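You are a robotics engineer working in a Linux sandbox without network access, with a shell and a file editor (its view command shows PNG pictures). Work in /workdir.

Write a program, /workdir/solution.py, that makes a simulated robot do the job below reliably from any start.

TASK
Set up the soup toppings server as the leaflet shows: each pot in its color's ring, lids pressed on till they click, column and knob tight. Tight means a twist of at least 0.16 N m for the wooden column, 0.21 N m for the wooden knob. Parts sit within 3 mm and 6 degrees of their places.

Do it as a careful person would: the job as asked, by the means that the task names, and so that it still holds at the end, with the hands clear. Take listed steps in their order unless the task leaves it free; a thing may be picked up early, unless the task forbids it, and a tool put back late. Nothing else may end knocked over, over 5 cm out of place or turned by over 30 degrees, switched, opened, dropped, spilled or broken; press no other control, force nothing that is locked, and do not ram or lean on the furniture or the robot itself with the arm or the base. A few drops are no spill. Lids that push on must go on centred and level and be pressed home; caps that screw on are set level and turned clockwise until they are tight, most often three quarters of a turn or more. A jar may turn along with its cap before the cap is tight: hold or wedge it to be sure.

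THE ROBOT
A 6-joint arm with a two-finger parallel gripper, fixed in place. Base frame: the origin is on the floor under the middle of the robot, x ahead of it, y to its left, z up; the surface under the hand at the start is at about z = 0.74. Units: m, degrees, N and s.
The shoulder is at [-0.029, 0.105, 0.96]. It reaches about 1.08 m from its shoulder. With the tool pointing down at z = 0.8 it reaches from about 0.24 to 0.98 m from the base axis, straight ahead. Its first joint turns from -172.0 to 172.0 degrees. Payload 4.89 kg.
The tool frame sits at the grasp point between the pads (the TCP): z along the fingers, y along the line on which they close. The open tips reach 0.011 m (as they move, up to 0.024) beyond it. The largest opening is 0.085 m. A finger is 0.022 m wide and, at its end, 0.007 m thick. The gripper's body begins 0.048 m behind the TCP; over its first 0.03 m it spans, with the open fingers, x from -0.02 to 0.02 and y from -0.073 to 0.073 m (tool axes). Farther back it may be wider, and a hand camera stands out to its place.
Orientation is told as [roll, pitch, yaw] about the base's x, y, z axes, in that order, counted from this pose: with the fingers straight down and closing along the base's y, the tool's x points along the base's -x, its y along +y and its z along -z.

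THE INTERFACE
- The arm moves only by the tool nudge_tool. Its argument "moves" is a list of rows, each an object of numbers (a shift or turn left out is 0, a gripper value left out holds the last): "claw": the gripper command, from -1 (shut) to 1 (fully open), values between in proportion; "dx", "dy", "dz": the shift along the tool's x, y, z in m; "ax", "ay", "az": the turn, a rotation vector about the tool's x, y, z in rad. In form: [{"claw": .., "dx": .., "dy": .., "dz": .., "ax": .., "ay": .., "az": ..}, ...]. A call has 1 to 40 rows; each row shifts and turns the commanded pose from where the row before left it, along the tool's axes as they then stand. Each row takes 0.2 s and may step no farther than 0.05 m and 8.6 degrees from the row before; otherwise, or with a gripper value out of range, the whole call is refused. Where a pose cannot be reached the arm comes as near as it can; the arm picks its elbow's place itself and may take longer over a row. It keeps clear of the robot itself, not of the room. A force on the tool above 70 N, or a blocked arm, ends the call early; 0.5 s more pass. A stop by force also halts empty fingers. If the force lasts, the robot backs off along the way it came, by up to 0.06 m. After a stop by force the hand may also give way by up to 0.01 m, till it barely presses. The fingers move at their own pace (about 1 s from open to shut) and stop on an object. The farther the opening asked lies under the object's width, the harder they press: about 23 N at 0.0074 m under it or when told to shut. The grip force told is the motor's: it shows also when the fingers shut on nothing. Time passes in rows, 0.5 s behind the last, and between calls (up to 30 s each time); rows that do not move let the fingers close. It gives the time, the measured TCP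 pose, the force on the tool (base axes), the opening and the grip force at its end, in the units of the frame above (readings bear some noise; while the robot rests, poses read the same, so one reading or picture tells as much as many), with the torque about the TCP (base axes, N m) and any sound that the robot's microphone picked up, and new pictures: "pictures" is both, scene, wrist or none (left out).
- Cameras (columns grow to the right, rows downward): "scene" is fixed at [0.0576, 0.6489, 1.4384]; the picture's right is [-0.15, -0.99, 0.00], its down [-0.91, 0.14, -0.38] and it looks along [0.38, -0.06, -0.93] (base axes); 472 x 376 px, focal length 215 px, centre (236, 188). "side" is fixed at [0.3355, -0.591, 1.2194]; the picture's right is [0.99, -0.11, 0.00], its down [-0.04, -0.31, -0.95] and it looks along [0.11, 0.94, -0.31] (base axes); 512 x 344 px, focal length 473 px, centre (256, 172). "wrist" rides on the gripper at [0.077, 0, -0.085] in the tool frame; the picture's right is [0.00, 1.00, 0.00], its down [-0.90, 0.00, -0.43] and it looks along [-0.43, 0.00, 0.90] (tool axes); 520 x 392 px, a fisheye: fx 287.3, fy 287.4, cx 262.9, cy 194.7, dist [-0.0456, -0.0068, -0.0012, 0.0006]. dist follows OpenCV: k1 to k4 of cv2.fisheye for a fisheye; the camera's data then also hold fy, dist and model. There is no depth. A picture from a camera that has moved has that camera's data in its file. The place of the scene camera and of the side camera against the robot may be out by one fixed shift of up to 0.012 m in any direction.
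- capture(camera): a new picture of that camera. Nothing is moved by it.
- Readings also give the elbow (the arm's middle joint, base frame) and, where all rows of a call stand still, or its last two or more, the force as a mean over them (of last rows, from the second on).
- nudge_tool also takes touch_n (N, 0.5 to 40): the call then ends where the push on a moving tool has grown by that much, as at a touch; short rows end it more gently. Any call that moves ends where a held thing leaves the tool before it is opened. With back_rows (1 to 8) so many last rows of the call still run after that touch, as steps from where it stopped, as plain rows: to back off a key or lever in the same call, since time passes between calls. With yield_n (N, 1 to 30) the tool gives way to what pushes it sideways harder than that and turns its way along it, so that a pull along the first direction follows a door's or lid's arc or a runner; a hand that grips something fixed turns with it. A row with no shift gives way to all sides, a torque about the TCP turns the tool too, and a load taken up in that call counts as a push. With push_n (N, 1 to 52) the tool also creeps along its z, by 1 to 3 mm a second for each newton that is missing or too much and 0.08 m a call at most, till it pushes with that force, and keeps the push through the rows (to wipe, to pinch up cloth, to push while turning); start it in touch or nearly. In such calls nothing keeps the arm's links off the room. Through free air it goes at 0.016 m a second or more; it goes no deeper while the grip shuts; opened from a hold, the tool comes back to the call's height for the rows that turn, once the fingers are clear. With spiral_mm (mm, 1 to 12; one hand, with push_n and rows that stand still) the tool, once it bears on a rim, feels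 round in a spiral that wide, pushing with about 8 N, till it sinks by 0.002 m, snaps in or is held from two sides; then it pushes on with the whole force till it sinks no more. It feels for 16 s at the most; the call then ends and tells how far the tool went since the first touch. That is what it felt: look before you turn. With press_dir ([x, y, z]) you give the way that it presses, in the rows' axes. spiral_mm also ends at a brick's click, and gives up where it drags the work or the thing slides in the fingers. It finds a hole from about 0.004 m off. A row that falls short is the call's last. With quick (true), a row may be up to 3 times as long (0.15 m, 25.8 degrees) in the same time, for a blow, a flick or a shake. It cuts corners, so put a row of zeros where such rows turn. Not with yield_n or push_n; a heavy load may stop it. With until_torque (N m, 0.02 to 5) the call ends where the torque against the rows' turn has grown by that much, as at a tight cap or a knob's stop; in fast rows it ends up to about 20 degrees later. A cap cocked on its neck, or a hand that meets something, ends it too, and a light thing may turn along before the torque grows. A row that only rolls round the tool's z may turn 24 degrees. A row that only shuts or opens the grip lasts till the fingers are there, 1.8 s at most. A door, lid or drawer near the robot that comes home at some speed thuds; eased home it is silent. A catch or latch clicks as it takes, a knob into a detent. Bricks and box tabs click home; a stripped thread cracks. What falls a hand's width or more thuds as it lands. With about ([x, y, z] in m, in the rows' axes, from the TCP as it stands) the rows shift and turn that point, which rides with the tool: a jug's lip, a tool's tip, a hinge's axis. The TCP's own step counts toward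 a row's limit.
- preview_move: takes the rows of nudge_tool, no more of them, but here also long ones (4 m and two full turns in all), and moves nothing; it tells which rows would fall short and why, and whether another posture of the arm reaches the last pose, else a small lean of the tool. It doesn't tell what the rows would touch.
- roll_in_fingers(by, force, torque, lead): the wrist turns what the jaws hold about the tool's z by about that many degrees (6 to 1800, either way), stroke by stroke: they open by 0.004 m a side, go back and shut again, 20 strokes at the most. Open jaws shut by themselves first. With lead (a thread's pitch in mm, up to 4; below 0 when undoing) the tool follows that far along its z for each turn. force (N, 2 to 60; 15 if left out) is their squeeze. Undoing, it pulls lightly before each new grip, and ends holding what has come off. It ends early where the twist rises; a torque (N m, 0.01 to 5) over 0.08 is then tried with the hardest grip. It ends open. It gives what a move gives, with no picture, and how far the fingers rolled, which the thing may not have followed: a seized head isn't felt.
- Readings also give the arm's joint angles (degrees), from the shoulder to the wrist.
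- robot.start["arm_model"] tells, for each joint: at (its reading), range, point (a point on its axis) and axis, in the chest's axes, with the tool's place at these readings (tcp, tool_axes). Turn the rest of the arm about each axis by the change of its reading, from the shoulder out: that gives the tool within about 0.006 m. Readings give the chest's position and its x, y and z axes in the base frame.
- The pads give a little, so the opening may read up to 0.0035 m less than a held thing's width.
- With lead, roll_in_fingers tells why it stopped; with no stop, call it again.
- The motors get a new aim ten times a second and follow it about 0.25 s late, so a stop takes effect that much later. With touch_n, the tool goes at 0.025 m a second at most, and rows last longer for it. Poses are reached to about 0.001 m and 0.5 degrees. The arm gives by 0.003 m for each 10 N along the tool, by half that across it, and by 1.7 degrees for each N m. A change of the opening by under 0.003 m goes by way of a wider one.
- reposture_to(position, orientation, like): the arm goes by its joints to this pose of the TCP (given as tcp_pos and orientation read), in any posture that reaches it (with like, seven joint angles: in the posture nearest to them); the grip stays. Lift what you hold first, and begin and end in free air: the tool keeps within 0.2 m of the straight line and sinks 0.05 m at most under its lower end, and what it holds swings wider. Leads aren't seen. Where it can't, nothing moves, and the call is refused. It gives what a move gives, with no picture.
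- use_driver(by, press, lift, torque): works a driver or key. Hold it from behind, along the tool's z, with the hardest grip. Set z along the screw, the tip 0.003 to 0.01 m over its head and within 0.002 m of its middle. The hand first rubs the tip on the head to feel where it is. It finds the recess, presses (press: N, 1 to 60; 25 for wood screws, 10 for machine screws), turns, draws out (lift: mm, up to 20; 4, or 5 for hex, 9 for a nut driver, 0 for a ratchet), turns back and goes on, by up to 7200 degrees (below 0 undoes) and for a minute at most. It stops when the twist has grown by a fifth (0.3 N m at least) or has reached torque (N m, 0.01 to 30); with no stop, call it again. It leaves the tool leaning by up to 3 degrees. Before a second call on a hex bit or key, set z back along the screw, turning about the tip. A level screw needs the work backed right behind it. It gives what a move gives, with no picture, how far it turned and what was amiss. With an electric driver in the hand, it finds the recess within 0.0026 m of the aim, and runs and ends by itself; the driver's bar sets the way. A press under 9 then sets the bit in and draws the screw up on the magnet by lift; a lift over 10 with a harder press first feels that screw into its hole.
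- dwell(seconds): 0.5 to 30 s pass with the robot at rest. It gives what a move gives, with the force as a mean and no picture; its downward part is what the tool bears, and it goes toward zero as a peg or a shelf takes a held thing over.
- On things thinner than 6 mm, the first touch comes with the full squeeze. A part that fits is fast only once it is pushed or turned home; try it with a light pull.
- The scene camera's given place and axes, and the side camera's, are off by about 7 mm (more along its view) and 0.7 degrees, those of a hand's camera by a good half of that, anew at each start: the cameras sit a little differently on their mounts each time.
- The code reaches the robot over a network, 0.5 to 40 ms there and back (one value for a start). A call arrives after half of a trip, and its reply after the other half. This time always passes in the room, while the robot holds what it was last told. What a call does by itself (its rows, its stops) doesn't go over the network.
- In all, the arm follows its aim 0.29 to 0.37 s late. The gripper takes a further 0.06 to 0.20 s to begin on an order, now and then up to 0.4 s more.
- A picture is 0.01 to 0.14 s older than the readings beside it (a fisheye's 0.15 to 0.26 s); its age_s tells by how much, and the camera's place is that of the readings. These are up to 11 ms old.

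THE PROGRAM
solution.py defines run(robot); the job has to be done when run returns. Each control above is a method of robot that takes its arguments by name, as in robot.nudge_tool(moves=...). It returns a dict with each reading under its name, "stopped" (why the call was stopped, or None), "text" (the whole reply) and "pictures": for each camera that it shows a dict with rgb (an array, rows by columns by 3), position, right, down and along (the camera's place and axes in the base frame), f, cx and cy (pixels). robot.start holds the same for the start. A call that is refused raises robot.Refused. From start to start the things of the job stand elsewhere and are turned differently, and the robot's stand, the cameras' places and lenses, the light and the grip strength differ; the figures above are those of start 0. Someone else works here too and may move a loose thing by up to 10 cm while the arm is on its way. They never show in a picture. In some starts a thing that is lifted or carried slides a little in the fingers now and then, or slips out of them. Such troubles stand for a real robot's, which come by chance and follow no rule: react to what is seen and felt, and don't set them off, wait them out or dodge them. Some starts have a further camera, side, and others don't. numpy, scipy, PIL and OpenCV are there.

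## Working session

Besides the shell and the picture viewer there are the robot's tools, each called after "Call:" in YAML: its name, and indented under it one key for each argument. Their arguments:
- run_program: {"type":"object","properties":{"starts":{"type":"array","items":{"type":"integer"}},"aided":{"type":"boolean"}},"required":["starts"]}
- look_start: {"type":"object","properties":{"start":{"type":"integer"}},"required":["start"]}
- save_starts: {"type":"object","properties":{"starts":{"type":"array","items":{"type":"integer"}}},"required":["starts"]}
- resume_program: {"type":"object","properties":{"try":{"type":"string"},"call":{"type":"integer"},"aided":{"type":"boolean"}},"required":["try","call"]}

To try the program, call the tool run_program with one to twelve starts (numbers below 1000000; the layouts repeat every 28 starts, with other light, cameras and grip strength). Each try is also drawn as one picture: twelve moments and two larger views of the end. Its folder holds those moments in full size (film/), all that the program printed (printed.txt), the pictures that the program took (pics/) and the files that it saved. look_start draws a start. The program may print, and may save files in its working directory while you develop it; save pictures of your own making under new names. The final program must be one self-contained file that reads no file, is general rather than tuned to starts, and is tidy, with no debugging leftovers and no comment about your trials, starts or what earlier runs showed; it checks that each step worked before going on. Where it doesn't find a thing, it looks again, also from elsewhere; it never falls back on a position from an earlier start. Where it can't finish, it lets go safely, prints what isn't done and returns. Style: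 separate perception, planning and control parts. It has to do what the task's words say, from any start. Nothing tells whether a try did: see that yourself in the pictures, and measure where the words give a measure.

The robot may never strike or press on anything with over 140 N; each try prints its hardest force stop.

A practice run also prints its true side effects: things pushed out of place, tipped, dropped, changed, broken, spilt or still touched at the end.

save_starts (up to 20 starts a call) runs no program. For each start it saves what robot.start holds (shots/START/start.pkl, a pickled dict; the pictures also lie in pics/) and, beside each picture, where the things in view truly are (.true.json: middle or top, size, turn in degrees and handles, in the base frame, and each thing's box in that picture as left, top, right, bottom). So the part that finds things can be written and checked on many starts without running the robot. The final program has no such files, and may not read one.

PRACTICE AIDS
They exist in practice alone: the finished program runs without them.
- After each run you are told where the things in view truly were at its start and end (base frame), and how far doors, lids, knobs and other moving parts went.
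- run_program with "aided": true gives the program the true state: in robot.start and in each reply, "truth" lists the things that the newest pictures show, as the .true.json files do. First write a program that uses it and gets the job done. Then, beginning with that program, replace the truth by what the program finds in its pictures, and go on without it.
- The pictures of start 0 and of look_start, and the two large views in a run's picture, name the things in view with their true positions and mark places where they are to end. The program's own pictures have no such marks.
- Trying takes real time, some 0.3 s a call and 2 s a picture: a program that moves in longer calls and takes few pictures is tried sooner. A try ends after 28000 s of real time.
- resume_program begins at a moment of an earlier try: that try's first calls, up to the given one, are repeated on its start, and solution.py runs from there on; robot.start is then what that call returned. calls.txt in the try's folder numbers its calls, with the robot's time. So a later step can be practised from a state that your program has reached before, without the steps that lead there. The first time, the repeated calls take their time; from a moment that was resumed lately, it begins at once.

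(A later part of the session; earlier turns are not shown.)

```bash
cd /workdir; cat src/h_planner.py src/b_geometry.py
```

```text
# ======================================================================================
# Planning: grips, view points and routes
# ======================================================================================

FULL_OPENING = 0.085
HAND_CAMERA = np.array([0.077, 0.0, -0.085])
CLEAR_SIGHT = unit([-0.30, 0.0, 0.95])      # the hand camera's line of sight that the fingers hide least
STANDOFF = 0.07                             # a grip is approached, and left, from this far along the tool
LIFT = 0.035                                # a part is first lifted straight up by this much
HOVER = 0.025                               # and is looked at this far over where it goes in
YAWS = np.arange(0, 360, 10)
TURNS = np.array([turn("z", yaw) for yaw in YAWS])


@dataclasses.dataclass
class Handling:
    """How a kind of part is held and set in its place."""
    width: float          # between the pads
    tips: float           # the fingertips' height over the part's foot
    entry: float          # how far over its seat the part meets its ring, rim, stud or socket
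    thread: float = 0.0   # how far over its seat its thread stops it
    tight: float = 0.0    # the twist (N m) at which it is tight
    spare: tuple = (0.014, 0.007)   # by how much the fingers may be wider than the part on their way to it

    @property
    def release(self):
        return self.width + 0.007


HANDLING = {
    "pot": Handling(0.050, 0.027, 0.010),
    "lid": Handling(0.0586, 0.0015, 0.0078),
    "column": Handling(0.024, 0.076, 0.010, thread=0.004, tight=0.16),
    "dish": Handling(0.005, 0.0105, 0.016, spare=(0.011,)),
    "knob": Handling(0.028, 0.025, 0.012, thread=0.007, tight=0.21),
    "spoon": Handling(0.009, 0.058, 0.028, spare=(0.023,)),
}


@dataclasses.dataclass
class Grip:
    tool: np.ndarray      # the tool's pose in the part's frame
    opening: float        # on the way to the part
    turn: np.ndarray      # how the part will be turned on its seat
    cost: float


def side_grip(kind, pitch, lying):
    """The tool's pose in the part's frame with the pads on both sides of the part, leaning by pitch from its axis."""
    handling = HANDLING[kind]
    # Leaning pads meet a part near their lower corner, save that they must stay clear of a spoon's bowl.
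    off_middle, height = 0.0, handling.tips
    if lying:
        off_middle = min(handling.width / 2 - 0.0115, 0.003)
    elif kind != "spoon":
        off_middle, height = 0.007 * min(abs(pitch) / 15, 1), height + 0.004 * abs(np.sin(np.radians(pitch)))
    return tool_pose(height * UP, 0, pitch) @ shift(np.sign(pitch) * off_middle, 0, -fingertip_reach(handling.width))


@functools.cache
def grips_of(kind, lying=False):
    """All the tool poses in the part's frame that hold it, by style and yaw, and which of them may be used."""
    if kind == "dish":
        wall = shift(0, -0.038, HANDLING[kind].tips) @ POINTING_DOWN @ turn("x", -38)
        styles = [wall @ turn("z", flip) @ shift(z=-fingertip_reach(HANDLING[kind].width)) for flip in (0, 180)]
        return TURNS @ np.array(styles)[:, None], np.ones((2, len(YAWS)), bool)
    pitches = np.array([40, -40, 48, -48, 56, -56] if lying else [0, 8, -8, 16, -16, 24, -24, 32, -32, 40, -40, 50, -50])
    usable = (np.abs(pitches)[:, None] > 30) | (YAWS % 180 == 0) | (kind != "spoon")
    return TURNS @ np.array([side_grip(kind, pitch, lying) for pitch in pitches])[:, None], usable


@functools.cache
def hand_spheres(opening):
    """Spheres (x, y, z, radius) in the tool frame that outline the hand."""
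    half, tip = opening / 2, fingertip_reach(opening)
    finger = [(x, half + y, tip - z, 0.0) for x in (-0.011, -0.004, 0.004, 0.011)
              for y, z in ((0, 0), (0.007, 0), (0.014, 0.007), (0.014, 0.017), (0.015, 0.027), (0, 0.013), (0, 0.026))]
    knuckle = np.array([0, half + 0.0165, tip - 0.042, 0.0135])
    top = np.array([0, 0.0495 + 0.07 * opening, -0.065 - 0.3 * opening, 0.0135])
    finger += list(np.linspace(knuckle, top, 6)) + [(0, 0.4 * half + 0.008, -0.048, 0.019), (0, 0.035, -0.08, 0.028)]
    body = [(0, 0, -0.075, 0.028), (0, 0, -0.115, 0.043), (0, 0, -0.155, 0.048), (0, 0, -0.2, 0.055),
            (0.082, 0, -0.098, 0.024), (0.055, 0, -0.117, 0.022), (-0.042, 0, -0.097, 0.02), (-0.042, 0, -0.115, 0.02)]
    return np.concatenate([finger, np.array(finger) * (1, -1, 1, 1), body])


def raised(poses, height):
    return shift(z=height) @ poses


class Planner:
    """Chooses tool poses and ways that the arm reaches and that keep clear of the scene."""

    MARGIN = 0.015
    OVER_LOOSE_THINGS = 0.045

    def __init__(self, kinematics, scene):
        self.kinematics, self.scene = kinematics, scene

    def clearance(self, poses, opening, part=None, hold=None, floor=0.0):
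        """For each pose, how near the hand comes to anything but the part; with hold, the part is in the hand."""
        poses = np.asarray(poses)
        spheres = hand_spheres(round(opening, 3))
        if hold is not None:
            spheres = np.r_[spheres, np.c_[apply(hold, part.shape.hull), np.zeros(len(part.shape.hull))]]
        points = spheres[:, :3] @ poses[:, :3, :3].transpose(0, 2, 1) + poses[:, None, :3, 3]
        radii = spheres[:, 3]
        height = (points[..., 2] - radii - np.where(radii > 0, BOARD, 0)).min(axis=1) - self.scene.table - floor
        # The table's height is known well, so the fingertips may come much nearer to it.
        gap = height if floor else height * 10
        gap = np.minimum(gap, (self.scene.leaflet_distance(points) - radii).min(axis=1))
        wrist = self.kinematics.wrist(poses)
        forearm = [wrist[2] + length * unit((self.kinematics.origin - wrist[2]) * (1, 1, 0)) for length in (0.08, 0.16)]
        gap = np.minimum(gap, self.scene.leaflet_distance(np.stack([*wrist, *forearm], axis=1)).min(axis=1) - 0.06)
        for shape, where in self.scene.solids(part):
            near = np.linalg.norm(poses[:, :3, 3] - place_of(where), axis=1) < 0.2 + shape.radius + shape.height
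            distances = shape.distance(apply(inverse(where), points[near])) - radii
            gap[near] = np.minimum(gap[near], distances.min(axis=1, initial=np.inf))
        return gap

    def is_free(self, pose, opening):
        return self.kinematics.reaches(pose) and self.clearance([pose], opening, floor=0.03)[0] > self.MARGIN

    def _costs(self, tools, usable, part, openings, rise):
        """The cost of each tool pose at the part, with the way along the tool and straight up by rise."""
        tools, costs = tools.reshape(-1, 4, 4), np.full(usable.size, np.inf)
        ways = np.array([tools @ shift(z=-back) for back in (0, 0.012, 0.03, STANDOFF)])
        lifts = np.array([raised(tools, height) for height in (0, rise / 2, rise)])
        chosen = usable.ravel() & self.kinematics.reaches(np.r_[ways, lifts]).all(axis=0)
        if chosen.any():
            gaps = [self.clearance(poses[:, chosen].reshape(-1, 4, 4), opening, part).reshape(len(poses), -1)
                    for poses, opening in zip((ways, lifts), openings)]
            gap = np.concatenate(gaps).min(axis=0)
            lean = np.degrees(np.arccos(np.clip(-tools[chosen, 2, 2], -1, 1)))
            costs[chosen] = np.where(gap > 0.001, 8 * np.clip(1 - gap / 0.011, 0, 1) ** 2 + (lean / 20) ** 2, np.inf)
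        return costs.reshape(usable.shape)

    def choose_grip(self, part, seat, present, shunned=(), on_server=True):
        """The best grip that takes the part from where it is to the seat; None if there is none.

        shunned are the places where a fingertip has met something.
        """
        handling = HANDLING[part.kind]
        to_screw = on_server and handling.tight > 0
        tools, usable = grips_of(part.kind, part.lying and not to_screw)
        if to_screw:
            tools, usable = tools[:1], usable[:1]
        picks, places = part.pose @ tools, seat @ tools
        options = np.array([self._costs(picks, usable, part, (handling.width + spare, handling.width), LIFT) + 1.5 * i
                            for i, spare in enumerate(handling.spare)])
        pick = options.min(axis=0) + np.abs(self.kinematics.roll(picks) - self.kinematics.roll(present)) / 300
        if part.kind != "dish":
            pick += 12 * np.abs(picks[..., 2, 1])
        for direction in shunned:
            pick += 20 * (np.abs(picks[..., :3, 1] @ direction) > 0.85)
        place = self._costs(places, np.ones_like(usable), part, (handling.release, handling.width),
                            handling.entry + HOVER)
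        if to_screw:
            place += (self.kinematics.roll(places) + self.kinematics.roll_limit) / 100
        turned = YAWS[None, :] - YAWS[:, None]
        total = pick[:, :, None] + place[:, None, :]
        total += np.abs(self.kinematics.roll(picks)[:, :, None] - self.kinematics.roll(places)[:, None, :]) / 300
        if on_server and part.kind == "pot":
            total += 2.5 * (turned != 0)
        if on_server and part.kind == "spoon":
            total += 3 * (turned != 0) + 7 * (turned % 180 != 0)
        style, i, j = np.unravel_index(np.argmin(total), total.shape)
        if not np.isfinite(total[style, i, j]):
            return None
        opening = handling.width + handling.spare[np.argmin(options[:, style, i])]
        return Grip(tools[style, i], opening, turn("z", turned[i, j]), float(total[style, i, j]))

    def roll_room(self, part, tool, angle):
        """By how much of the angle the hand can roll round the part from this pose, with its fingers open."""
        steps = np.linspace(0, angle, int(abs(angle) / 5) + 2)
        poses = np.array([tool @ turn("z", step) for step in steps])
        fine = np.abs(self.kinematics.roll(tool) + steps) <= self.kinematics.roll_limit
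        fine &= self.clearance(poses, HANDLING[part.kind].release, part) > 0.002
        return float(steps[max(np.cumprod(fine).sum() - 1, 0)])

    def choose_stroke(self, part, angle):
        """An upright tool pose on the part from which the hand rolls by as much of the angle as it can."""
        tools, usable = grips_of(part.kind)
        tools = part.pose @ tools[0][usable[0]]
        tools = tools[self.kinematics.reaches(tools)]
        rooms = np.abs([self.roll_room(part, tool, angle) for tool in tools])
        gaps = self.clearance(tools, HANDLING[part.kind].release, part)
        return tools[np.argmax(rooms + 500 * np.minimum(gaps, 0.01))]

    def choose_clearing(self, part):
        """A free, level place within easy reach, where a part can be set down to be taken anew."""
        def room(pose):
            return min(flat_distance(place_of(pose), place_of(where)) - shape.radius
                       for shape, where in self.scene.solids(part))

        def merit(pose):
            return min(room(pose), 0.12) - 0.3 * abs(flat_distance(place_of(pose), self.kinematics.origin) - 0.58)

        return max((pose for pose in self.scene.clearings if room(pose) > 0.04), key=merit, default=None)

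    def viewpoint(self, point, yaw, distance, opening, pitch=0.0, roll=0.0):
        """A free tool pose from which the camera sees the point, as much like the wish as can be; or None."""
        changes = itertools.product((0, -15, 15, -30, 30, -50, 50), (0, -15, 15, -30), (0, 0.04, 0.08, 0.14))
        for aside, lean, farther in sorted(changes, key=lambda c: abs(c[0]) / 15 + abs(c[1]) / 10 + c[2] / 0.03):
            tool = tool_pose((0, 0, 0), yaw + aside, pitch + lean, roll)
            tool = moved(tool, point - apply(tool, HAND_CAMERA + (distance + farther) * CLEAR_SIGHT))
            if self.is_free(tool, opening):
                return tool
        return None

    def beside(self, tool, opening, present):
        """A free pose for a second look at what lies under the tool; or None."""
        poses = [tool @ shift(x, y, -back) for x, y in ((0, 0.07), (0, -0.07), (-0.05, 0), (0.06, 0))
                 for back in (0.04, 0.08)]
        poses[:4] = sorted(poses[:4], key=lambda pose: round(flat_distance(place_of(pose), place_of(present)), 1))
        return next((pose for pose in poses if self.is_free(pose, opening)), None)

    def route(self, start, goal, opening, part=None, hold=None):
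        """The corners of a clear way from start to goal, no higher than it must be; None if there is none."""
        kinematics = self.kinematics

        def least(a, b, floor=0.0):
            poses = kinematics.line(a, b, 0.012, 8.0)
            if (kinematics.spare(poses[1:-1]) < 0.004).any():
                return -np.inf
            return self.clearance(poses, opening, part, hold, floor).min()

        ends = np.minimum(self.clearance([start, goal], opening, part, hold), self.MARGIN) - 0.002
        if flat_distance(place_of(start), place_of(goal)) < 0.1 and least(start, goal) >= ends.min():
            return [goal]
        if least(start, goal, self.OVER_LOOSE_THINGS) >= 2 * self.MARGIN:
            return [goal]
        for height in max(start[2, 3], goal[2, 3]) + np.arange(0, 0.36, 0.02):
            first, last = (kinematics.drawn_in(raised(pose, height - pose[2, 3])) for pose in (start, goal))
            if least(start, first) < ends[0] or least(last, goal) < ends[1]:
                continue
            line = kinematics.line(first, last, 0.012, 8.0)
            for corners in ([first, last], [first, kinematics.drawn_in(line[len(line) // 2], 0.12), last]):
                if all(least(a, b, self.OVER_LOOSE_THINGS) >= self.MARGIN for a, b in zip(corners, corners[1:])):
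                    return corners + [goal]
        return None

# ======================================================================================
# Geometry
# ======================================================================================

UP = np.array([0.0, 0.0, 1.0])


def unit(v):
    v = np.asarray(v, float)
    return v / np.maximum(np.linalg.norm(v, axis=-1, keepdims=True), 1e-12)


def wrap(angle, period=360.0):
    return (angle + period / 2) % period - period / 2


def heading(angle):
    return np.array([np.cos(np.radians(angle)), np.sin(np.radians(angle)), 0.0])


def bearing(v):
    return float(np.degrees(np.arctan2(v[1], v[0])))


def angle_between(a, b):
    return float(np.degrees(np.arccos(np.clip(unit(a) @ unit(b), -1, 1))))


def frame(position=(0, 0, 0), axes=None):
    pose = np.eye(4)
    pose[:3, 3] = position
    if axes is not None:
        pose[:3, :3] = axes
    return pose


def shift(x=0.0, y=0.0, z=0.0):
    return frame((x, y, z))


def turn(axis, angle):
    return frame(axes=Rotation.from_euler(axis, angle, degrees=True).as_matrix())


def swing(a, b):
    """The smallest rotation matrix that takes direction a to direction b."""
    return Rotation.from_rotvec(unit(np.cross(a, b)) * np.radians(angle_between(a, b))).as_matrix()


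def inverse(pose):
    return frame(-pose[:3, :3].T @ pose[:3, 3], pose[:3, :3].T)


def apply(pose, points):
    return np.asarray(points, float) @ pose[:3, :3].T + pose[:3, 3]


def place_of(pose):
    return pose[:3, 3].copy()


def tilt_of(pose):
    return angle_between(pose[:3, 2], UP)


def yaw_of(pose):
    return bearing(pose[:3, 0])


def moved(pose, offset):
    """The pose shifted along the base's axes."""
    return frame(pose[:3, 3] + offset, pose[:3, :3])


def flat_distance(a, b):
    return float(np.hypot(*(np.asarray(a)[:2] - np.asarray(b)[:2])))


def circle(radius, height=0.0, count=24):
    return np.array([radius * heading(360 * i / count) + height * UP for i in range(count)])


class Shape:
    """A solid of revolution, given by its outline (radius, height) in millimetres.

    rims are the outline's corners that show as circles; sides are the outline's
    segments that show as silhouettes. Both default to all of them. A shape that is
    not opaque only bounds a slimmer thing, and is taken to hide nothing.
    """

    CELL = 0.00025
    MARGIN = 0.1

    def __init__(self, outline, rims=None, sides=None, opaque=True):
        self.outline, self.opaque = np.array(outline, float) / 1000, opaque
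        count = len(outline)
        self.rims = [i for i in range(count) if outline[i][0] > 0] if rims is None else rims
        rising = [i for i in range(count - 1) if outline[i + 1][1] > outline[i][1] and outline[i][0] > 0]
        self.sides = rising if sides is None else sides
        self.radius, self.height = self.outline.max(axis=0)
        self.foot = self.outline[:, 1].min()
        self.hull = np.concatenate([circle(r, h, 16) for r, h in self.outline])
        cells = (self.outline - (0, self.foot - self.MARGIN)) / self.CELL
        air = np.ones((cells.max(axis=0) + self.MARGIN / self.CELL)[::-1].astype(int), np.uint8)
        cv2.fillPoly(air, [np.round(cells * 16).astype(np.int32)], 0, shift=4)
        self.field = cv2.distanceTransform(air, cv2.DIST_L2, cv2.DIST_MASK_PRECISE) * self.CELL

    def distance(self, points):
        """How far points in the solid's own frame are from it: 0 inside, MARGIN or more if far."""
        r = (np.hypot(points[..., 0], points[..., 1]) / self.CELL + 0.5).astype(int)
        h = ((points[..., 2] - self.foot + self.MARGIN) / self.CELL + 0.5).astype(int)
        rows, cols = self.field.shape
        return self.field[np.clip(h, 0, rows - 1), np.minimum(r, cols - 1)]

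    def hides(self, points, eye):
        """Which points the solid hides from the eye (all in the solid's own frame)."""
        rays = unit(eye - points)
        middle = np.array([0, 0, (self.height + self.foot) / 2])
        reach = np.hypot(self.radius, self.height - middle[2])
        along = np.sum((middle - points) * rays, axis=1)
        half = np.sqrt(np.maximum(reach ** 2 - np.sum((middle - points) ** 2, axis=1) + along ** 2, 0))
        near = (half > 0) & (along + half > 0) & self.opaque
        start = np.maximum(along - half, 0)[near, None]
        steps = start + ((along + half)[near, None] - start) * np.linspace(0, 1, 48) ** 1.4
        hidden = np.zeros(len(points), bool)
        hidden[near] = self.distance(points[near, None] + steps[..., None] * rays[near, None]).min(axis=1) == 0
        return hidden

    def edges(self, eye, spacing):
        """Points on the edges as seen from the eye, with their tangents and outward directions."""
        found = []
        for i in self.rims:
            r, h = self.outline[i]
            a = np.linspace(0, 2 * np.pi, max(12, int(2 * np.pi * r / spacing)), endpoint=False)
            radial = np.c_[np.cos(a), np.sin(a), 0 * a]
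            before = unit(self.outline[i] - self.outline[i - 1])
            after = unit(self.outline[(i + 1) % len(self.outline)] - self.outline[i])
            out_h, out_r = unit(before + after) * (-1, 1)
            found.append((r * radial + h * UP, np.cross(UP, radial), out_r * radial + abs(out_h) * UP))
        for i in self.sides:
            (r0, h0), (r1, h1) = self.outline[i], self.outline[i + 1]
            slope = (r1 - r0) / (h1 - h0)
            cosine = (r0 + slope * (eye[2] - h0)) / max(np.hypot(eye[0], eye[1]), 1e-9)
            count = int(np.hypot(r1 - r0, h1 - h0) / spacing)
            if abs(cosine) > 0.95 or count < 1:
                continue
            h = h0 + (h1 - h0) * (np.arange(count)[:, None] + 0.5) / count
            for sign in (-1, 1):
                radial = heading(bearing(eye) + sign * np.degrees(np.arccos(cosine)))
                ones = np.ones((count, 1))
                found.append(((r0 + slope * (h - h0)) * radial + h * UP,
                              ones * unit(slope * radial + UP), ones * unit(radial - slope * UP)))
        return [np.concatenate(column) for column in zip(*found)]


def tube(inner, outer, height, **options):
    return Shape([(inner, 0), (outer, 0), (outer, height), (inner, height)], **options)


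def body_of(shape):
    """A body is a list of shapes, each with its pose in the body."""
    return [(shape, np.eye(4))]


def solids_of(body, pose):
    return [(shape, pose @ local) for shape, local in body]
```

```bash
cd /workdir; cat src/e_find.py
```

```text
# ======================================================================================
# Perception: finding and measuring the things
# ======================================================================================

def ramp(values, low, high):
    return np.clip((values - low) / (high - low), 0, 1)


def to_hsv(rgb):
    """Hue in degrees, saturation and value from 0 to 1."""
    flat = np.asarray(rgb, np.float32).reshape(-1, 1, 3) / 255
    return np.moveaxis(cv2.cvtColor(flat, cv2.COLOR_RGB2HSV).reshape(np.shape(rgb)), -1, 0)


def chroma(rgb):
    """The colour without its brightness."""
    levels = np.log(rgb + 8)
    return levels - levels.mean(axis=-1, keepdims=True)


def paleness(rgb):
    _, saturation, value = to_hsv(rgb)
    return ramp(saturation, 0.36, 0.22) * ramp(value, 0.15, 0.3)


def tint(rgb, colour):
    """How much each pixel has the colour's hue."""
    hue, saturation, _ = to_hsv(rgb)
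    width = {"yellow": 10, "orange": 9, "red": 12}.get(colour, 30)
    return np.exp(-0.5 * (wrap(hue - HUES[colour]) / width) ** 2) * ramp(saturation, 0.12, 0.4)


def wood_colour(view):
    rgb = view.image[::5, ::5][view.free[::5, ::5] > 0]
    hue, saturation, value = to_hsv(rgb)
    wood = (hue > 10) & (hue < 45) & (saturation > 0.3) & (saturation < 0.75) & (value > 0.2)
    return np.median(rgb[wood] if wood.sum() > 20 else rgb, axis=0)


def relative_levels(view):
    """The logarithm of each pixel's colour over that of the table's wood."""
    return np.log((view.image + 8) / (wood_colour(view) + 8)).astype(np.float32)


def vividness(view):
    hue, _, value = to_hsv(view.image)
    white = paleness(view.image) * ramp(value, 0.45, 0.65) * ramp(np.abs(wrap(hue - HUES["purple"])), 60, 90)
    apart = np.linalg.norm(chroma(view.image) - chroma(wood_colour(view)), axis=2)
    return ramp(apart, 0.12, 0.35) * (1 - white)


def whiteness(view):
    return relative_levels(view)[..., 2]


def darkness(view):
    """How much darker each pixel is than the wood round it."""
    grey = np.array([0.3, 0.59, 0.11])
    around = np.minimum(cv2.medianBlur((view.rgb @ grey).astype(np.uint8), 51), 1.15 * wood_colour(view) @ grey)
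    return ramp(np.log((around + 8) / (view.image @ grey + 8)), 0.05, 0.6)


def dark_wood(view):
    """How much each pixel is both darker and redder than the wood round it; a shadow is only darker."""
    red, green, _ = cv2.split(cv2.GaussianBlur(view.image, (0, 0), 1.0) + 4)
    ratio = np.clip(300 * np.log(red / green), 0, 255).astype(np.uint8)
    return np.sqrt(darkness(view) * ramp((ratio.astype(float) - cv2.medianBlur(ratio, 51)) / 300, 0.01, 0.11))


@functools.lru_cache(maxsize=32)
def woodiness(view):
    apart = np.linalg.norm(chroma(view.image) - chroma(wood_colour(view)), axis=2)
    return ramp(relative_levels(view).mean(axis=2), -0.9, -0.6) * ramp(apart, 0.4, 0.25)


class Plan:
    """A square grid on the table, onto which pictures are laid as if seen from above."""

    COARSE = 8

    def __init__(self, centre, half, cell=0.0025):
        self.cell = cell
        count = int(np.ceil(2 * half / cell / self.COARSE))
        ticks = (np.arange(count) - (count - 1) / 2) * cell * self.COARSE
        self.coarse = np.stack(np.meshgrid(centre[0] + ticks, centre[1] + ticks), axis=-1)
        self.xy = self.fine(self.coarse)

    def fine(self, values):
        return cv2.resize(values.astype(np.float32), None, fx=self.COARSE, fy=self.COARSE)

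    def lay(self, view, image, z):
        """The image's values on the level z, and how well the view shows each cell."""
        points = np.dstack([self.coarse, np.full(self.coarse.shape[:2], z)])
        pixels = self.fine(view.project(points))
        steepness = self.fine(unit(points - view.eye)[..., 2] ** 4)
        return (cv2.remap(image.astype(np.float32), pixels, None, cv2.INTER_LINEAR),
                cv2.remap(view.free, pixels, None, cv2.INTER_NEAREST) * steepness)

    def offsets(self, radius):
        """The places (x, y, 0) of a kernel's cells."""
        size = int(radius / self.cell) + 2
        y, x = np.mgrid[-size:size + 1, -size:size + 1] * self.cell
        return np.dstack([x, y, 0 * x])

    @staticmethod
    def _filter(values, kernel):
        return cv2.filter2D(values.astype(np.float32), -1, kernel.astype(np.float32), borderType=cv2.BORDER_CONSTANT)

    def mosaic(self, views, images, z):
        """The images laid on the level z: their weighted sum and the sum of the weights."""
        laid = [self.lay(view, image, z) for view, image in zip(views, images)]
        return sum(values * weight for values, weight in laid), sum(weight for _, weight in laid)

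    def mean(self, mosaic, kernel):
        """The mosaic's mean over the kernel's area round every cell."""
        return self._filter(mosaic[0], kernel) / (self._filter(mosaic[1], kernel) + 0.03 * kernel.sum())

    def band(self, inner, outer):
        radius = np.linalg.norm(self.offsets(outer), axis=2)
        return (radius >= inner) & (radius <= outer)

    def quarters(self, inner, outer):
        x, y, _ = np.moveaxis(self.offsets(outer), 2, 0)
        return [self.band(inner, outer) & side for side in (x >= abs(y), -x >= abs(y), y >= abs(x), -y >= abs(x))]

    def circle_votes(self, views, images, z, size):
        """How much of a circle round each cell runs along edges of the pictures."""
        straight = diagonal = weight = 0
        for view, image in zip(views, images):
            values, w = self.lay(view, image, z)
            gx, gy = cv2.Sobel(values, -1, 1, 0, scale=1 / 8), cv2.Sobel(values, -1, 0, 1, scale=1 / 8)
            xx, yy, xy = (np.einsum("ijk,ijk->ij", a, b) for a, b in ((gx, gx), (gy, gy), (gx, gy)))
            scale = w / (xx + yy + 0.06 ** 2)
            straight, diagonal, weight = straight + (xx - yy) * scale, diagonal + 2 * xy * scale, weight + w
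        x, y, _ = np.moveaxis(self.offsets(size + self.cell), 2, 0)
        radius, angle = np.hypot(x, y), np.arctan2(y, x)
        kernel = np.exp(-0.5 * ((radius - size) / (0.6 * self.cell)) ** 2)
        kernel /= kernel.sum()
        votes = self._filter(straight, kernel * np.cos(2 * angle)) + self._filter(diagonal, kernel * np.sin(2 * angle))
        return votes / (self._filter(weight, kernel) + 0.15)

    def peaks(self, score, apart, least, count):
        """The cells with the highest scores, best first."""
        left, found = score.copy(), []
        while len(found) < count and left.max() > least:
            found.append(np.unravel_index(np.argmax(left), left.shape))
            left[np.linalg.norm(self.xy - self.xy[found[-1]], axis=-1) < apart] = -np.inf
        return found


RING_TOPS = np.array([apply(place, circle(0.0277, 0.008)) for place in RING_PLACES])


def ring_tints(pose, view):
    """How much of each ring has its own colour in the picture."""
    points = apply(pose, RING_TOPS)
    rgb, seen = view.sample(view.project(points)), view.shows(points)
    return np.array([np.mean(tint(rgb[i], colour) * seen[i]) for i, colour in enumerate(HUES)])


def find_server(view, table):
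    """The server's rough pose from one picture, with a score; (None, 0) where it does not show."""
    plan = Plan(view.on_level(view.centre, table), 0.8, 0.004)
    pale = plan.mosaic([view], [paleness(view.image)], table + SLAB_HEIGHT)
    contrast = plan.mean(pale, plan.band(0, 0.11)) - plan.mean(pale, plan.band(0.122, 0.145))
    best = None, 0.0
    for cell in plan.peaks(contrast, 0.08, 0.15, 5):
        pose = shift(*plan.xy[cell], table + SLAB_HEIGHT)
        for step, yaws in ((0.0, range(0, 360, 6)), (0.006, (-6, 0, 6)), (0.003, (-3, 0, 3)), (0.0015, (-1, 0, 1))):
            shifts = set(itertools.product((-step, 0, step), (-step, 0, step), (0,)))
            pose = max((moved(pose, s) @ turn("z", yaw) for s in sorted(shifts) for yaw in yaws),
                       key=lambda p: ring_tints(p, view).sum())
        score = float(np.sort(ring_tints(pose, view))[:4].mean())
        if score > best[1]:
            best = pose, score
    return best


def showing(views, server):
    """The views that show most of the server."""
    return [view for view in views if view.shows(apply(server, circle(SLAB.radius))).mean() > 0.6]


def fit_server(server, views, others):
    """The server's pose fitted to the views from a rough one."""
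    server = slide_search(SERVER, server, views, 0.016, step=0.002, blur=2.5, spacing=0.004, others=others)
    return fit_edges(SERVER, server, views, (0.01, 0.01, 0, 0, 0, 3), (4, 2.5, 1.5, 1), spacing=0.004, others=others)


def calibrate(server, views):
    """The server's pose and the hand camera's mount, fitted to views from several sides."""
    server = fit_edges(SERVER, server, views, (0.01, 0.01, 0.005, 0, 0, 3), blurs=(6, 4), spacing=0.004)
    server = fit_edges(SERVER, server, views, (0.01, 0.01, 0.01, 0, 0, 3), blurs=(4, 2.5, 1.5, 1, 0.7),
                       mount_spread=(0.004, 0.5), spacing=0.003)
    return server, views[0].mount


def server_is_at(server, view, others):
    """Whether a close view shows the server at this pose."""
    pose = fit_edges(SERVER, server, [view], (0.003, 0.003, 0, 0, 0, 2), (4, 2, 1), spacing=0.003, others=others)
    match = edge_score(SERVER, pose, [view], spacing=0.003, others=others)
    print("SERVER", np.round(place_of(inverse(server) @ pose) * 1000, 1), round(wrap(yaw_of(pose) - yaw_of(server)), 2), round(match, 2))
    return match > 0.25 and np.linalg.norm(apply(pose, RING_TOPS) - apply(server, RING_TOPS), axis=2).max() < 0.002


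def find_leaflet(views, server, facing):
    """The pose of the leaflet that stands somewhere behind the server."""
    images = [(paleness(view.image) * ramp(whiteness(view), 0.3, 0.6)).astype(np.float32) for view in views]

    def score(poses, inset):
        half = LEAFLET_WIDTH / 2
        lower = [(np.array([0, y, 0]), LEAFLET_SLOPE) for y in np.linspace(-0.9 * half, 0.9 * half, 8)]
        sides = [(s * LEAFLET_SLOPE + (0, side * half, 0), np.array([0, -side, 0]))
                 for s in (0.02, 0.05, 0.08) for side in (-1, 1)]
        points = np.array([[p + inset * inward, p - inset * inward] for p, inward in lower + sides])
        points = np.einsum("nij,pkj->npki", poses[:, :3, :3], points) + poses[:, None, None, :3, 3]
        total = count = 0
        for view, image in zip(views, images):
            pixels = view.project(points)
            values, seen = view.sample(pixels, image), view.sample(pixels, view.free).min(axis=2)
            seen *= view.in_picture(pixels).all(axis=2)
            total, count = total + (values[..., 0] - values[..., 1]) * seen, count + seen
        return (total / (count + 0.3)).mean(axis=1)

    pose = shift(*server[:2, 3], server[2, 3] - SLAB_HEIGHT) @ turn("z", facing) @ shift(0.28)
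    for step, counts, twist, turns in ((0.02, (9, 11), 5.0, 6), (0.007, (3, 3), 1.5, 3), (0.002, (4, 4), 0.4, 4)):
        grid = itertools.product(*(range(-n, n + 1) for n in counts + (turns,)))
        twists = {k: turn("z", k * twist) for k in range(-turns, turns + 1)}
        poses = np.array([pose @ shift(i * step, j * step) @ twists[k] for i, j, k in grid])
        pose = poses[np.argmax(score(poses, step + 0.002))]
    return pose


@dataclasses.dataclass
class Look:
    """How a kind of part stands out from the table."""
    feature: object
    bands: list               # height, the band that has the feature, and the bands that have not
    rim: tuple = ()           # radius and height of a clear circle
    may_lean: bool = False    # it may rest with one side on a board's edge
    may_lie: bool = True      # it may lie on its side
    contrast: float = 10.0    # the colour step that makes an edge
    match: float = 0.33       # the least share of its outline that must lie on edges


LOOKS = {
    "pot": Look(vividness, [(0.015, (0, 0.022), (0.035, 0.05)), (0.045, (0, 0.024), (0.03, 0.045))],
                (0.025, 0.0475), may_lean=True),
    "lid": Look(whiteness, [(0.011, (0.019, 0.027), (0, 0.013), (0.034, 0.042))],
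                (0.029, 0.010), may_lean=True, may_lie=False, match=0.4),
    "dish": Look(whiteness, [(0.02, (0, 0.045), (0.056, 0.07))],
                 (0.05, 0.022), may_lean=True, may_lie=False, match=0.42),
    "column": Look(dark_wood, [(h, (0, 0.01), (0.018, 0.032)) for h in (0.015, 0.04, 0.065, 0.09)]),
    "spoon": Look(dark_wood, [(h, (0, 0.007), (0.012, 0.022)) for h in (0.01, 0.022)], match=0.3),
    "knob": Look(dark_wood, [(0.01, (0, 0.009), (0.018, 0.03)), (0.03, (0, 0.013), (0.02, 0.032))],
                 (0.014, 0.036), contrast=5.0, match=0.36),
}


def free_cells(kind, views, plan, scene, without):
    """Where on the table a part of this kind may be, given the known things."""
    size = SHAPES[kind].radius
    wood = plan.mosaic(views, [woodiness(view) for view in views], scene.table)
    free = plan.mean(wood, plan.band(size + 0.004, size + 0.05)) > 0.3
    free &= scene.leaflet_distance(np.dstack([plan.xy, np.full(free.shape, scene.table)])) > 0.01
    for shape, pose in scene.solids(without):
        free &= np.linalg.norm(plan.xy - apply(pose, shape.height / 2 * UP)[:2], axis=2) > shape.radius + 0.006
    return free


def spot_standing(kind, views, plan, table, allowed, count):
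    """Rough poses where the pictures suggest a standing part of this kind, best first."""
    look = LOOKS[kind]
    features = [look.feature(view) for view in views]
    contrasts = []
    for height, inside, *outside in look.bands:
        mosaic = plan.mosaic(views, features, table + BOARD / 2 + height)
        areas = [plan.band(*band) for band in outside] if look.rim else plan.quarters(*outside[0])
        around = np.max([plan.mean(mosaic, area) for area in areas], axis=0)
        contrasts.append(np.clip(plan.mean(mosaic, plan.band(*inside)) - around, 0, 1))
    score = (np.mean(contrasts, axis=0) + np.min(contrasts, axis=0)) / 2
    if look.rim:
        levels = [relative_levels(view) for view in views]
        radius, height = look.rim
        votes = np.max([plan.circle_votes(views, levels, table + foot + height, radius) for foot in (0, BOARD)], axis=0)
        score = np.sqrt(cv2.dilate(score, np.ones((3, 3))) * np.maximum(votes, 0))
    return [shift(*plan.xy[cell], table + BOARD / 2) for cell in plan.peaks(score * allowed, 0.03, 0.1, count)]


def spot_lying(kind, views, plan, table, allowed, count):
    """The same for a part that lies on its side."""
    shape = SHAPES[kind]
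    level = table + BOARD / 2 + shape.radius
    mosaic = plan.mosaic(views, [LOOKS[kind].feature(view) for view in views], level)
    offsets = plan.offsets(np.hypot(shape.height / 2, shape.radius) + 0.015)
    stances = [turn("z", yaw) @ turn("y", 90) @ shift(z=-shape.height / 2) for yaw in range(0, 360, 20)]
    contrasts = []
    for stance in stances:
        gap = shape.distance(apply(inverse(stance), offsets))
        contrasts.append(plan.mean(mosaic, gap < 0.001) - plan.mean(mosaic, (gap > 0.004) & (gap < 0.014)))
    score, best = np.max(contrasts, axis=0), np.argmax(contrasts, axis=0)
    return [shift(*plan.xy[cell], level) @ stances[best[cell]] for cell in plan.peaks(score * allowed, 0.03, 0.2, count)]


def best_views(part, views, count=5):
    """The nearest of the views that show the part."""
    shown = [view for view in views if view.shows(part.middle, 12)]
    return sorted(shown, key=lambda view: np.linalg.norm(view.eye - part.middle))[:count]


def neighbours(part, solids, reach=0.13):
    return [(shape, pose) for shape, pose in solids if flat_distance(place_of(pose), part.middle) < reach + shape.radius]


def fit_options(part, others):
    return dict(others=neighbours(part, others), contrast=LOOKS[part.kind].contrast,
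                spacing=0.002 if part.shape.radius > 0.02 else 0.0012)


def blurs_for(part, views, reach=0.004):
    """Blurs, in pixels, for a fit that starts up to reach away."""
    widest = max(reach * view.focal[0] / np.linalg.norm(view.eye - part.middle) for view in views)
    return np.geomspace(np.clip(widest, 3.0, 9.0), 0.8, 5 if widest > 5 else 4)


def measure_standing(part, views, others, level_enough):
    options, blurs = fit_options(part, others), blurs_for(part, views)
    top = shift(z=part.shape.height)
    upright = frame(place_of(part.pose @ top), swing(part.pose[:3, 2], UP) @ part.pose[:3, :3]) @ inverse(top)
    levels = [fit_edges(part.body, moved(upright, dz * UP), views, (0.004, 0.004, 0.004, 0, 0, 0), blurs, **options)
              for dz in (-BOARD / 2, BOARD / 2)]
    level, match = max(((p, edge_score(part.body, p, views, **options)) for p in levels), key=lambda item: item[1])
    best = level, match
    if LOOKS[part.kind].may_lean and 0.15 < match < level_enough:
        leaning = [level @ top @ turn("z", a) @ turn("x", 14) @ turn("z", -a) @ inverse(top) for a in range(0, 360, 45)]
        leaning = [fit_edges(part.body, p, views, (0.008, 0.008, 0.005, 8, 8, 0), blurs[:2], **options) for p in leaning]
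        for start in sorted(leaning, key=lambda p: -edge_score(part.body, p, views, **options))[:2] + [part.pose]:
            pose = fit_edges(part.body, start, views, (0.008, 0.008, 0.005, 10, 10, 0), blurs[1:], **options)
            score = edge_score(part.body, pose, views, **options)
            if 5 < tilt_of(pose) < 30 and score > max(best[1], match + 0.02):
                best = pose, score
    return best


def measure_lying(part, views, others):
    options, blurs = fit_options(part, others), blurs_for(part, views)
    middle = shift(z=part.shape.height / 2)
    fits = []
    for yaw in (0, -25, 25, 180, 155, 205):
        start = part.pose @ middle @ turn("x", yaw) @ inverse(middle)
        start = slide_search(part.body, start, views, 0.008, step=0.002, blur=2.0, **options)
        pose = fit_edges(part.body, start, views, (0.008, 0.008, 0.005, 10, 10, 15), blurs, **options)
        fits.append((frame(place_of(pose), (turn("z", bearing(pose[:3, 2])) @ turn("y", tilt_of(pose)))[:3, :3]),
                     edge_score(part.body, pose, views, **options)))
    return max(fits, key=lambda item: item[1])


def measure(part, views, others, level_enough=1.0):
    """The part fitted to the views from its present pose; no lean is tried if it matches that well when level."""
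    if part.lying:
        pose, match = measure_lying(part, views, others)
    else:
        pose, match = measure_standing(part, views, others, level_enough)
    return dataclasses.replace(part, pose=pose, match=match, views=views)


def pot_side(pose, view, heights, others):
    """The colours of a pot's wall every two degrees round it, and how squarely the view shows them."""
    points = apply(pose, np.array([circle(0.0252, height, 180) for height in heights]))
    facing = np.sum(unit(view.eye - points) * (circle(1.0, 0, 180) @ pose[:3, :3].T), axis=2)
    weight = ramp(facing, 0.15, 0.8) * view.shows(points)
    for shape, where in others:
        back = inverse(where)
        weight[weight > 0] *= ~shape.hides(apply(back, points[weight > 0]), apply(back, view.eye))
    return view.sample(view.project(points)), weight.min(axis=0) / np.linalg.norm(view.eye - place_of(pose))


def pot_tints(part, others):
    """How well the pot's wall matches each colour."""
    total, count = np.zeros(len(HUES)), 1e-6
    for view in part.views:
        rgb, weight = pot_side(part.pose, view, (0.008, 0.011, 0.039, 0.042), neighbours(part, others))
        total += [np.sum(tint(rgb, colour).mean(axis=0) * weight) for colour in HUES]
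        count += weight.sum()
    return dict(zip(HUES, total / count))


def read_label(part, views, others):
    """The pot's pose turned so that the label lies on its -y, and whether the views settle that."""
    total, weight = np.zeros(180), np.zeros(180)
    for view in views:
        pose = fit_edges(part.body, part.pose, [view], (0.001, 0.001, 0, 0, 0, 0), (1.5, 0.8), **fit_options(part, others))
        rgb, w = pot_side(pose, view, (0.020, 0.023, 0.026, 0.029, 0.038, 0.041), neighbours(part, others))
        band, wall = chroma(rgb[:4].mean(axis=0)), chroma(rgb[4:].mean(axis=0))
        paper = ramp(np.linalg.norm(band - wall, axis=1) / np.maximum(np.linalg.norm(wall, axis=1), 0.3), 0.25, 0.7)
        total, weight = total + paper * w ** 2, weight + w ** 2
    yaws = np.arange(0, 360, 0.5)
    label = ramp(np.abs(wrap(np.arange(0, 360, 2) - yaws[:, None] + 90)), LABEL_ARC / 2 + 3, LABEL_ARC / 2 - 3)
    misfit = np.sum(weight * (label - total / np.maximum(weight, 1e-9)) ** 2, axis=1)
    yaw = np.degrees(np.angle(np.sum(np.exp(1j * np.radians(yaws) - (misfit - misfit.min()) / 0.5))))
    margin = misfit[np.abs(wrap(yaws - yaw)) > 9].min() - misfit.min()
    return part.pose @ turn("z", yaw), float(margin)


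def is_credible(part, scene, without=None):
    """Whether the part, as measured, matches the pictures, rests on the table or a board, and overlaps nothing."""
    axis = apply(part.pose, np.linspace(0.1, 0.9, 4)[:, None] * part.shape.height * UP)
    gap = min(shape.distance(apply(inverse(pose), axis)).min() for shape, pose in scene.solids(without))
    return (part.match >= LOOKS[part.kind].match and -0.007 < part.lowest - scene.table < BOARD + 0.007
            and gap > 0.5 * part.shape.outline[1, 0])


def detect(kind, views, plan, scene, count, without=None, fallen=False):
    """Up to count parts of this kind where no known thing is, best first; if fallen, they may lie on their side."""
    look, others = LOOKS[kind], scene.solids(without)
    allowed, found = free_cells(kind, views, plan, scene, without), []
    masked = [view.masked(others) for view in views]
    for spot in (spot_standing, spot_lying)[:1 + (fallen and look.may_lie)]:
        if len(found) >= count:
            break
        for pose in spot(kind, masked, plan, scene.table, allowed, count + 10):
            part = Part(kind, pose, in_holder=kind == "spoon" and spot is spot_standing)
            shown = best_views(part, views)
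            if len(shown) < 2:
                continue
            part = measure(part, shown, others, look.match + 0.08)
            if is_credible(part, scene, without):
                part.pose = moved(part.pose, max(scene.table - part.lowest, 0) * UP)
                found = sorted(found + [part], key=lambda p: -p.match)
                found = [p for i, p in enumerate(found)
                         if all(flat_distance(p.middle, q.middle) > p.shape.radius + 0.01 for q in found[:i])]
            if len(found) >= count and found[count - 1].match > look.match + 0.05:
                break
    return found[:count]


def name_colours(scene):
    """Gives each loose pot one of the colours that are left, so that they match best as a whole."""
    pots = scene.loose("pot")
    taken = [pot.colour for pot in scene.all_of("pot") if pot.placed]
    left = [colour for colour in HUES if colour not in taken]
    tints = [pot_tints(pot, scene.solids(pot)) for pot in pots]
    costs = np.array([[-np.log(tint_of[colour] + 0.01) for colour in left] for tint_of in tints]).reshape(len(pots), len(left))
    for row, column in zip(*linear_sum_assignment(costs)):
        pots[row].colour = left[column]


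def has_colour(pot, colour, others):
    tints = pot_tints(pot, others)
    return tints[colour] > 0.3 * max(tints.values())


def bowl_outline(pose, view):
    """The outline of a spoon's bowl, an ellipsoid, as the view shows it: points and tangents."""
    axes, centre = pose[:3, :3] * BOWL_RADII, apply(pose, BOWL_CENTRE)
    eye = np.linalg.solve(axes, view.eye - centre)
    ring = circle(1.0, count=32) @ swing(UP, eye).T
    nearness = 1 / (eye @ eye)
    return (ring * np.sqrt(1 - nearness) + eye * nearness) @ axes.T + centre, unit(np.cross(eye, ring) @ axes.T)


def read_bowl(part, views, yaws=range(0, 360, 3), play=0.0):
    """The spoon's pose, turned by one of the yaws and shifted by up to play to fit its bowl, and how well that fits."""
    ticks = np.arange(-play, play + 0.0002, 0.0004)
    shifts = np.array([(x, y, 0) for x in ticks for y in ticks if np.hypot(x, y) <= play + 1e-6])
    views = [view for view in views if view.shows(apply(part.pose, BOWL_CENTRE), 30)]

    def support(pose):
        total = np.zeros(len(shifts))
        for view in views:
            points, tangents = bowl_outline(pose, view)
            probe = EdgeProbe(view, points, tangents, 4 + round(4000 * play), 6.0)
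            total += probe.support(shifts @ probe.gain.T, 1.2) / len(points) / len(views)
        return total

    poses = [part.pose @ turn("z", yaw) for yaw in yaws]
    scores = np.array([support(pose) for pose in poses])
    best = np.argmax(sum(np.roll(scores.max(axis=1), k) for k in range(-2, 3)))
    return moved(poses[best], shifts[np.argmax(scores[best])]), float(scores[best].max())


def match_of(part, views, others):
    return edge_score(part.body, part.pose, views, **fit_options(part, others))


def examine(part, views, scene):
    """The part as close views show it, at or near its known place; None if the last view does not show it there."""
    others = scene.solids(part)
    options = fit_options(part, others)
    pose = slide_search(part.body, part.pose, views, 0.012, step=0.0015, blur=2.0, **options)
    earlier = part.views[:3] if flat_distance(place_of(pose), place_of(part.pose)) < 0.004 else []
    seen = measure(dataclasses.replace(part, pose=pose), views + earlier, others)
    for level in (scene.table, scene.table + BOARD):
        if tilt_of(seen.pose) < 1 and abs(seen.lowest - level) < 0.003:
            rested = moved(seen.pose, (level - seen.lowest) * UP)
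            seen.pose = fit_edges(part.body, rested, views, (0.002, 0.002, 0, 0, 0, 0), (2.0, 1.2, 0.8), **options)
    seen.match = match_of(seen, views[-1:], others)
    seen.pose = moved(seen.pose, max(scene.table - seen.lowest, 0) * UP)
    return seen if seen.match > 0.85 * LOOKS[part.kind].match else None


def measure_hold(part, hold, view):
    """The held part's pose in the tool frame; it may have slid down between the pads, or swung round them."""
    views, options = [view.from_tool()], fit_options(part, [])
    down = -view.tool[2, :3] * (1, 0, 1)
    pinch = shift(z=fingertip_reach(view.opening) - 0.008)

    def fit(start, along, swing_spread):
        spread = (0.0003, 0.0003, along, 0.3, swing_spread, 0)
        pose = fit_edges(part.body, start, views, spread, (3, 1.8, 1.0, 0.8), **options)
        return pose, edge_score(part.body, pose, views, **options)

    unmoved, match = fit(hold, 0.0002, 0.3)
    starts = [moved(pinch @ turn("y", pivot) @ inverse(pinch) @ hold, slid * down)
              for pivot in (0, -6, 6, -12, 12, -20, 20) for slid in np.arange(0, 0.025, 0.002)]
    starts.sort(key=lambda pose: -edge_score(part.body, pose, views, blur=2.5, **options))
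    pose, other_match = max((fit(start, 0.0005, 1.0) for start in starts[:6]), key=lambda item: item[1])
    print("HOLDS", round(match, 2), round(other_match, 2), np.round(place_of(unmoved) - place_of(hold), 4) * 1000, np.round(place_of(pose) - place_of(hold), 4) * 1000, round(angle_between(pose[:3, 2], hold[:3, 2]), 1))
    if other_match > match + 0.08:
        return pose
    return moved(hold, 0.5 * (place_of(unmoved) - place_of(hold)) * (1, 0, 0))


def measure_seated(part, seat, views, others, rise=0.002):
    """The part's pose as the views show it at its seat, and how well it matches."""
    seated = dataclasses.replace(part, pose=seat)
    pose = fit_edges(part.body, seat, views, (0.002, 0.002, rise, 0, 0, 0), blurs_for(seated, views, 0.003),
                     **fit_options(seated, others))
    return pose, match_of(dataclasses.replace(part, pose=pose), views, others)
```

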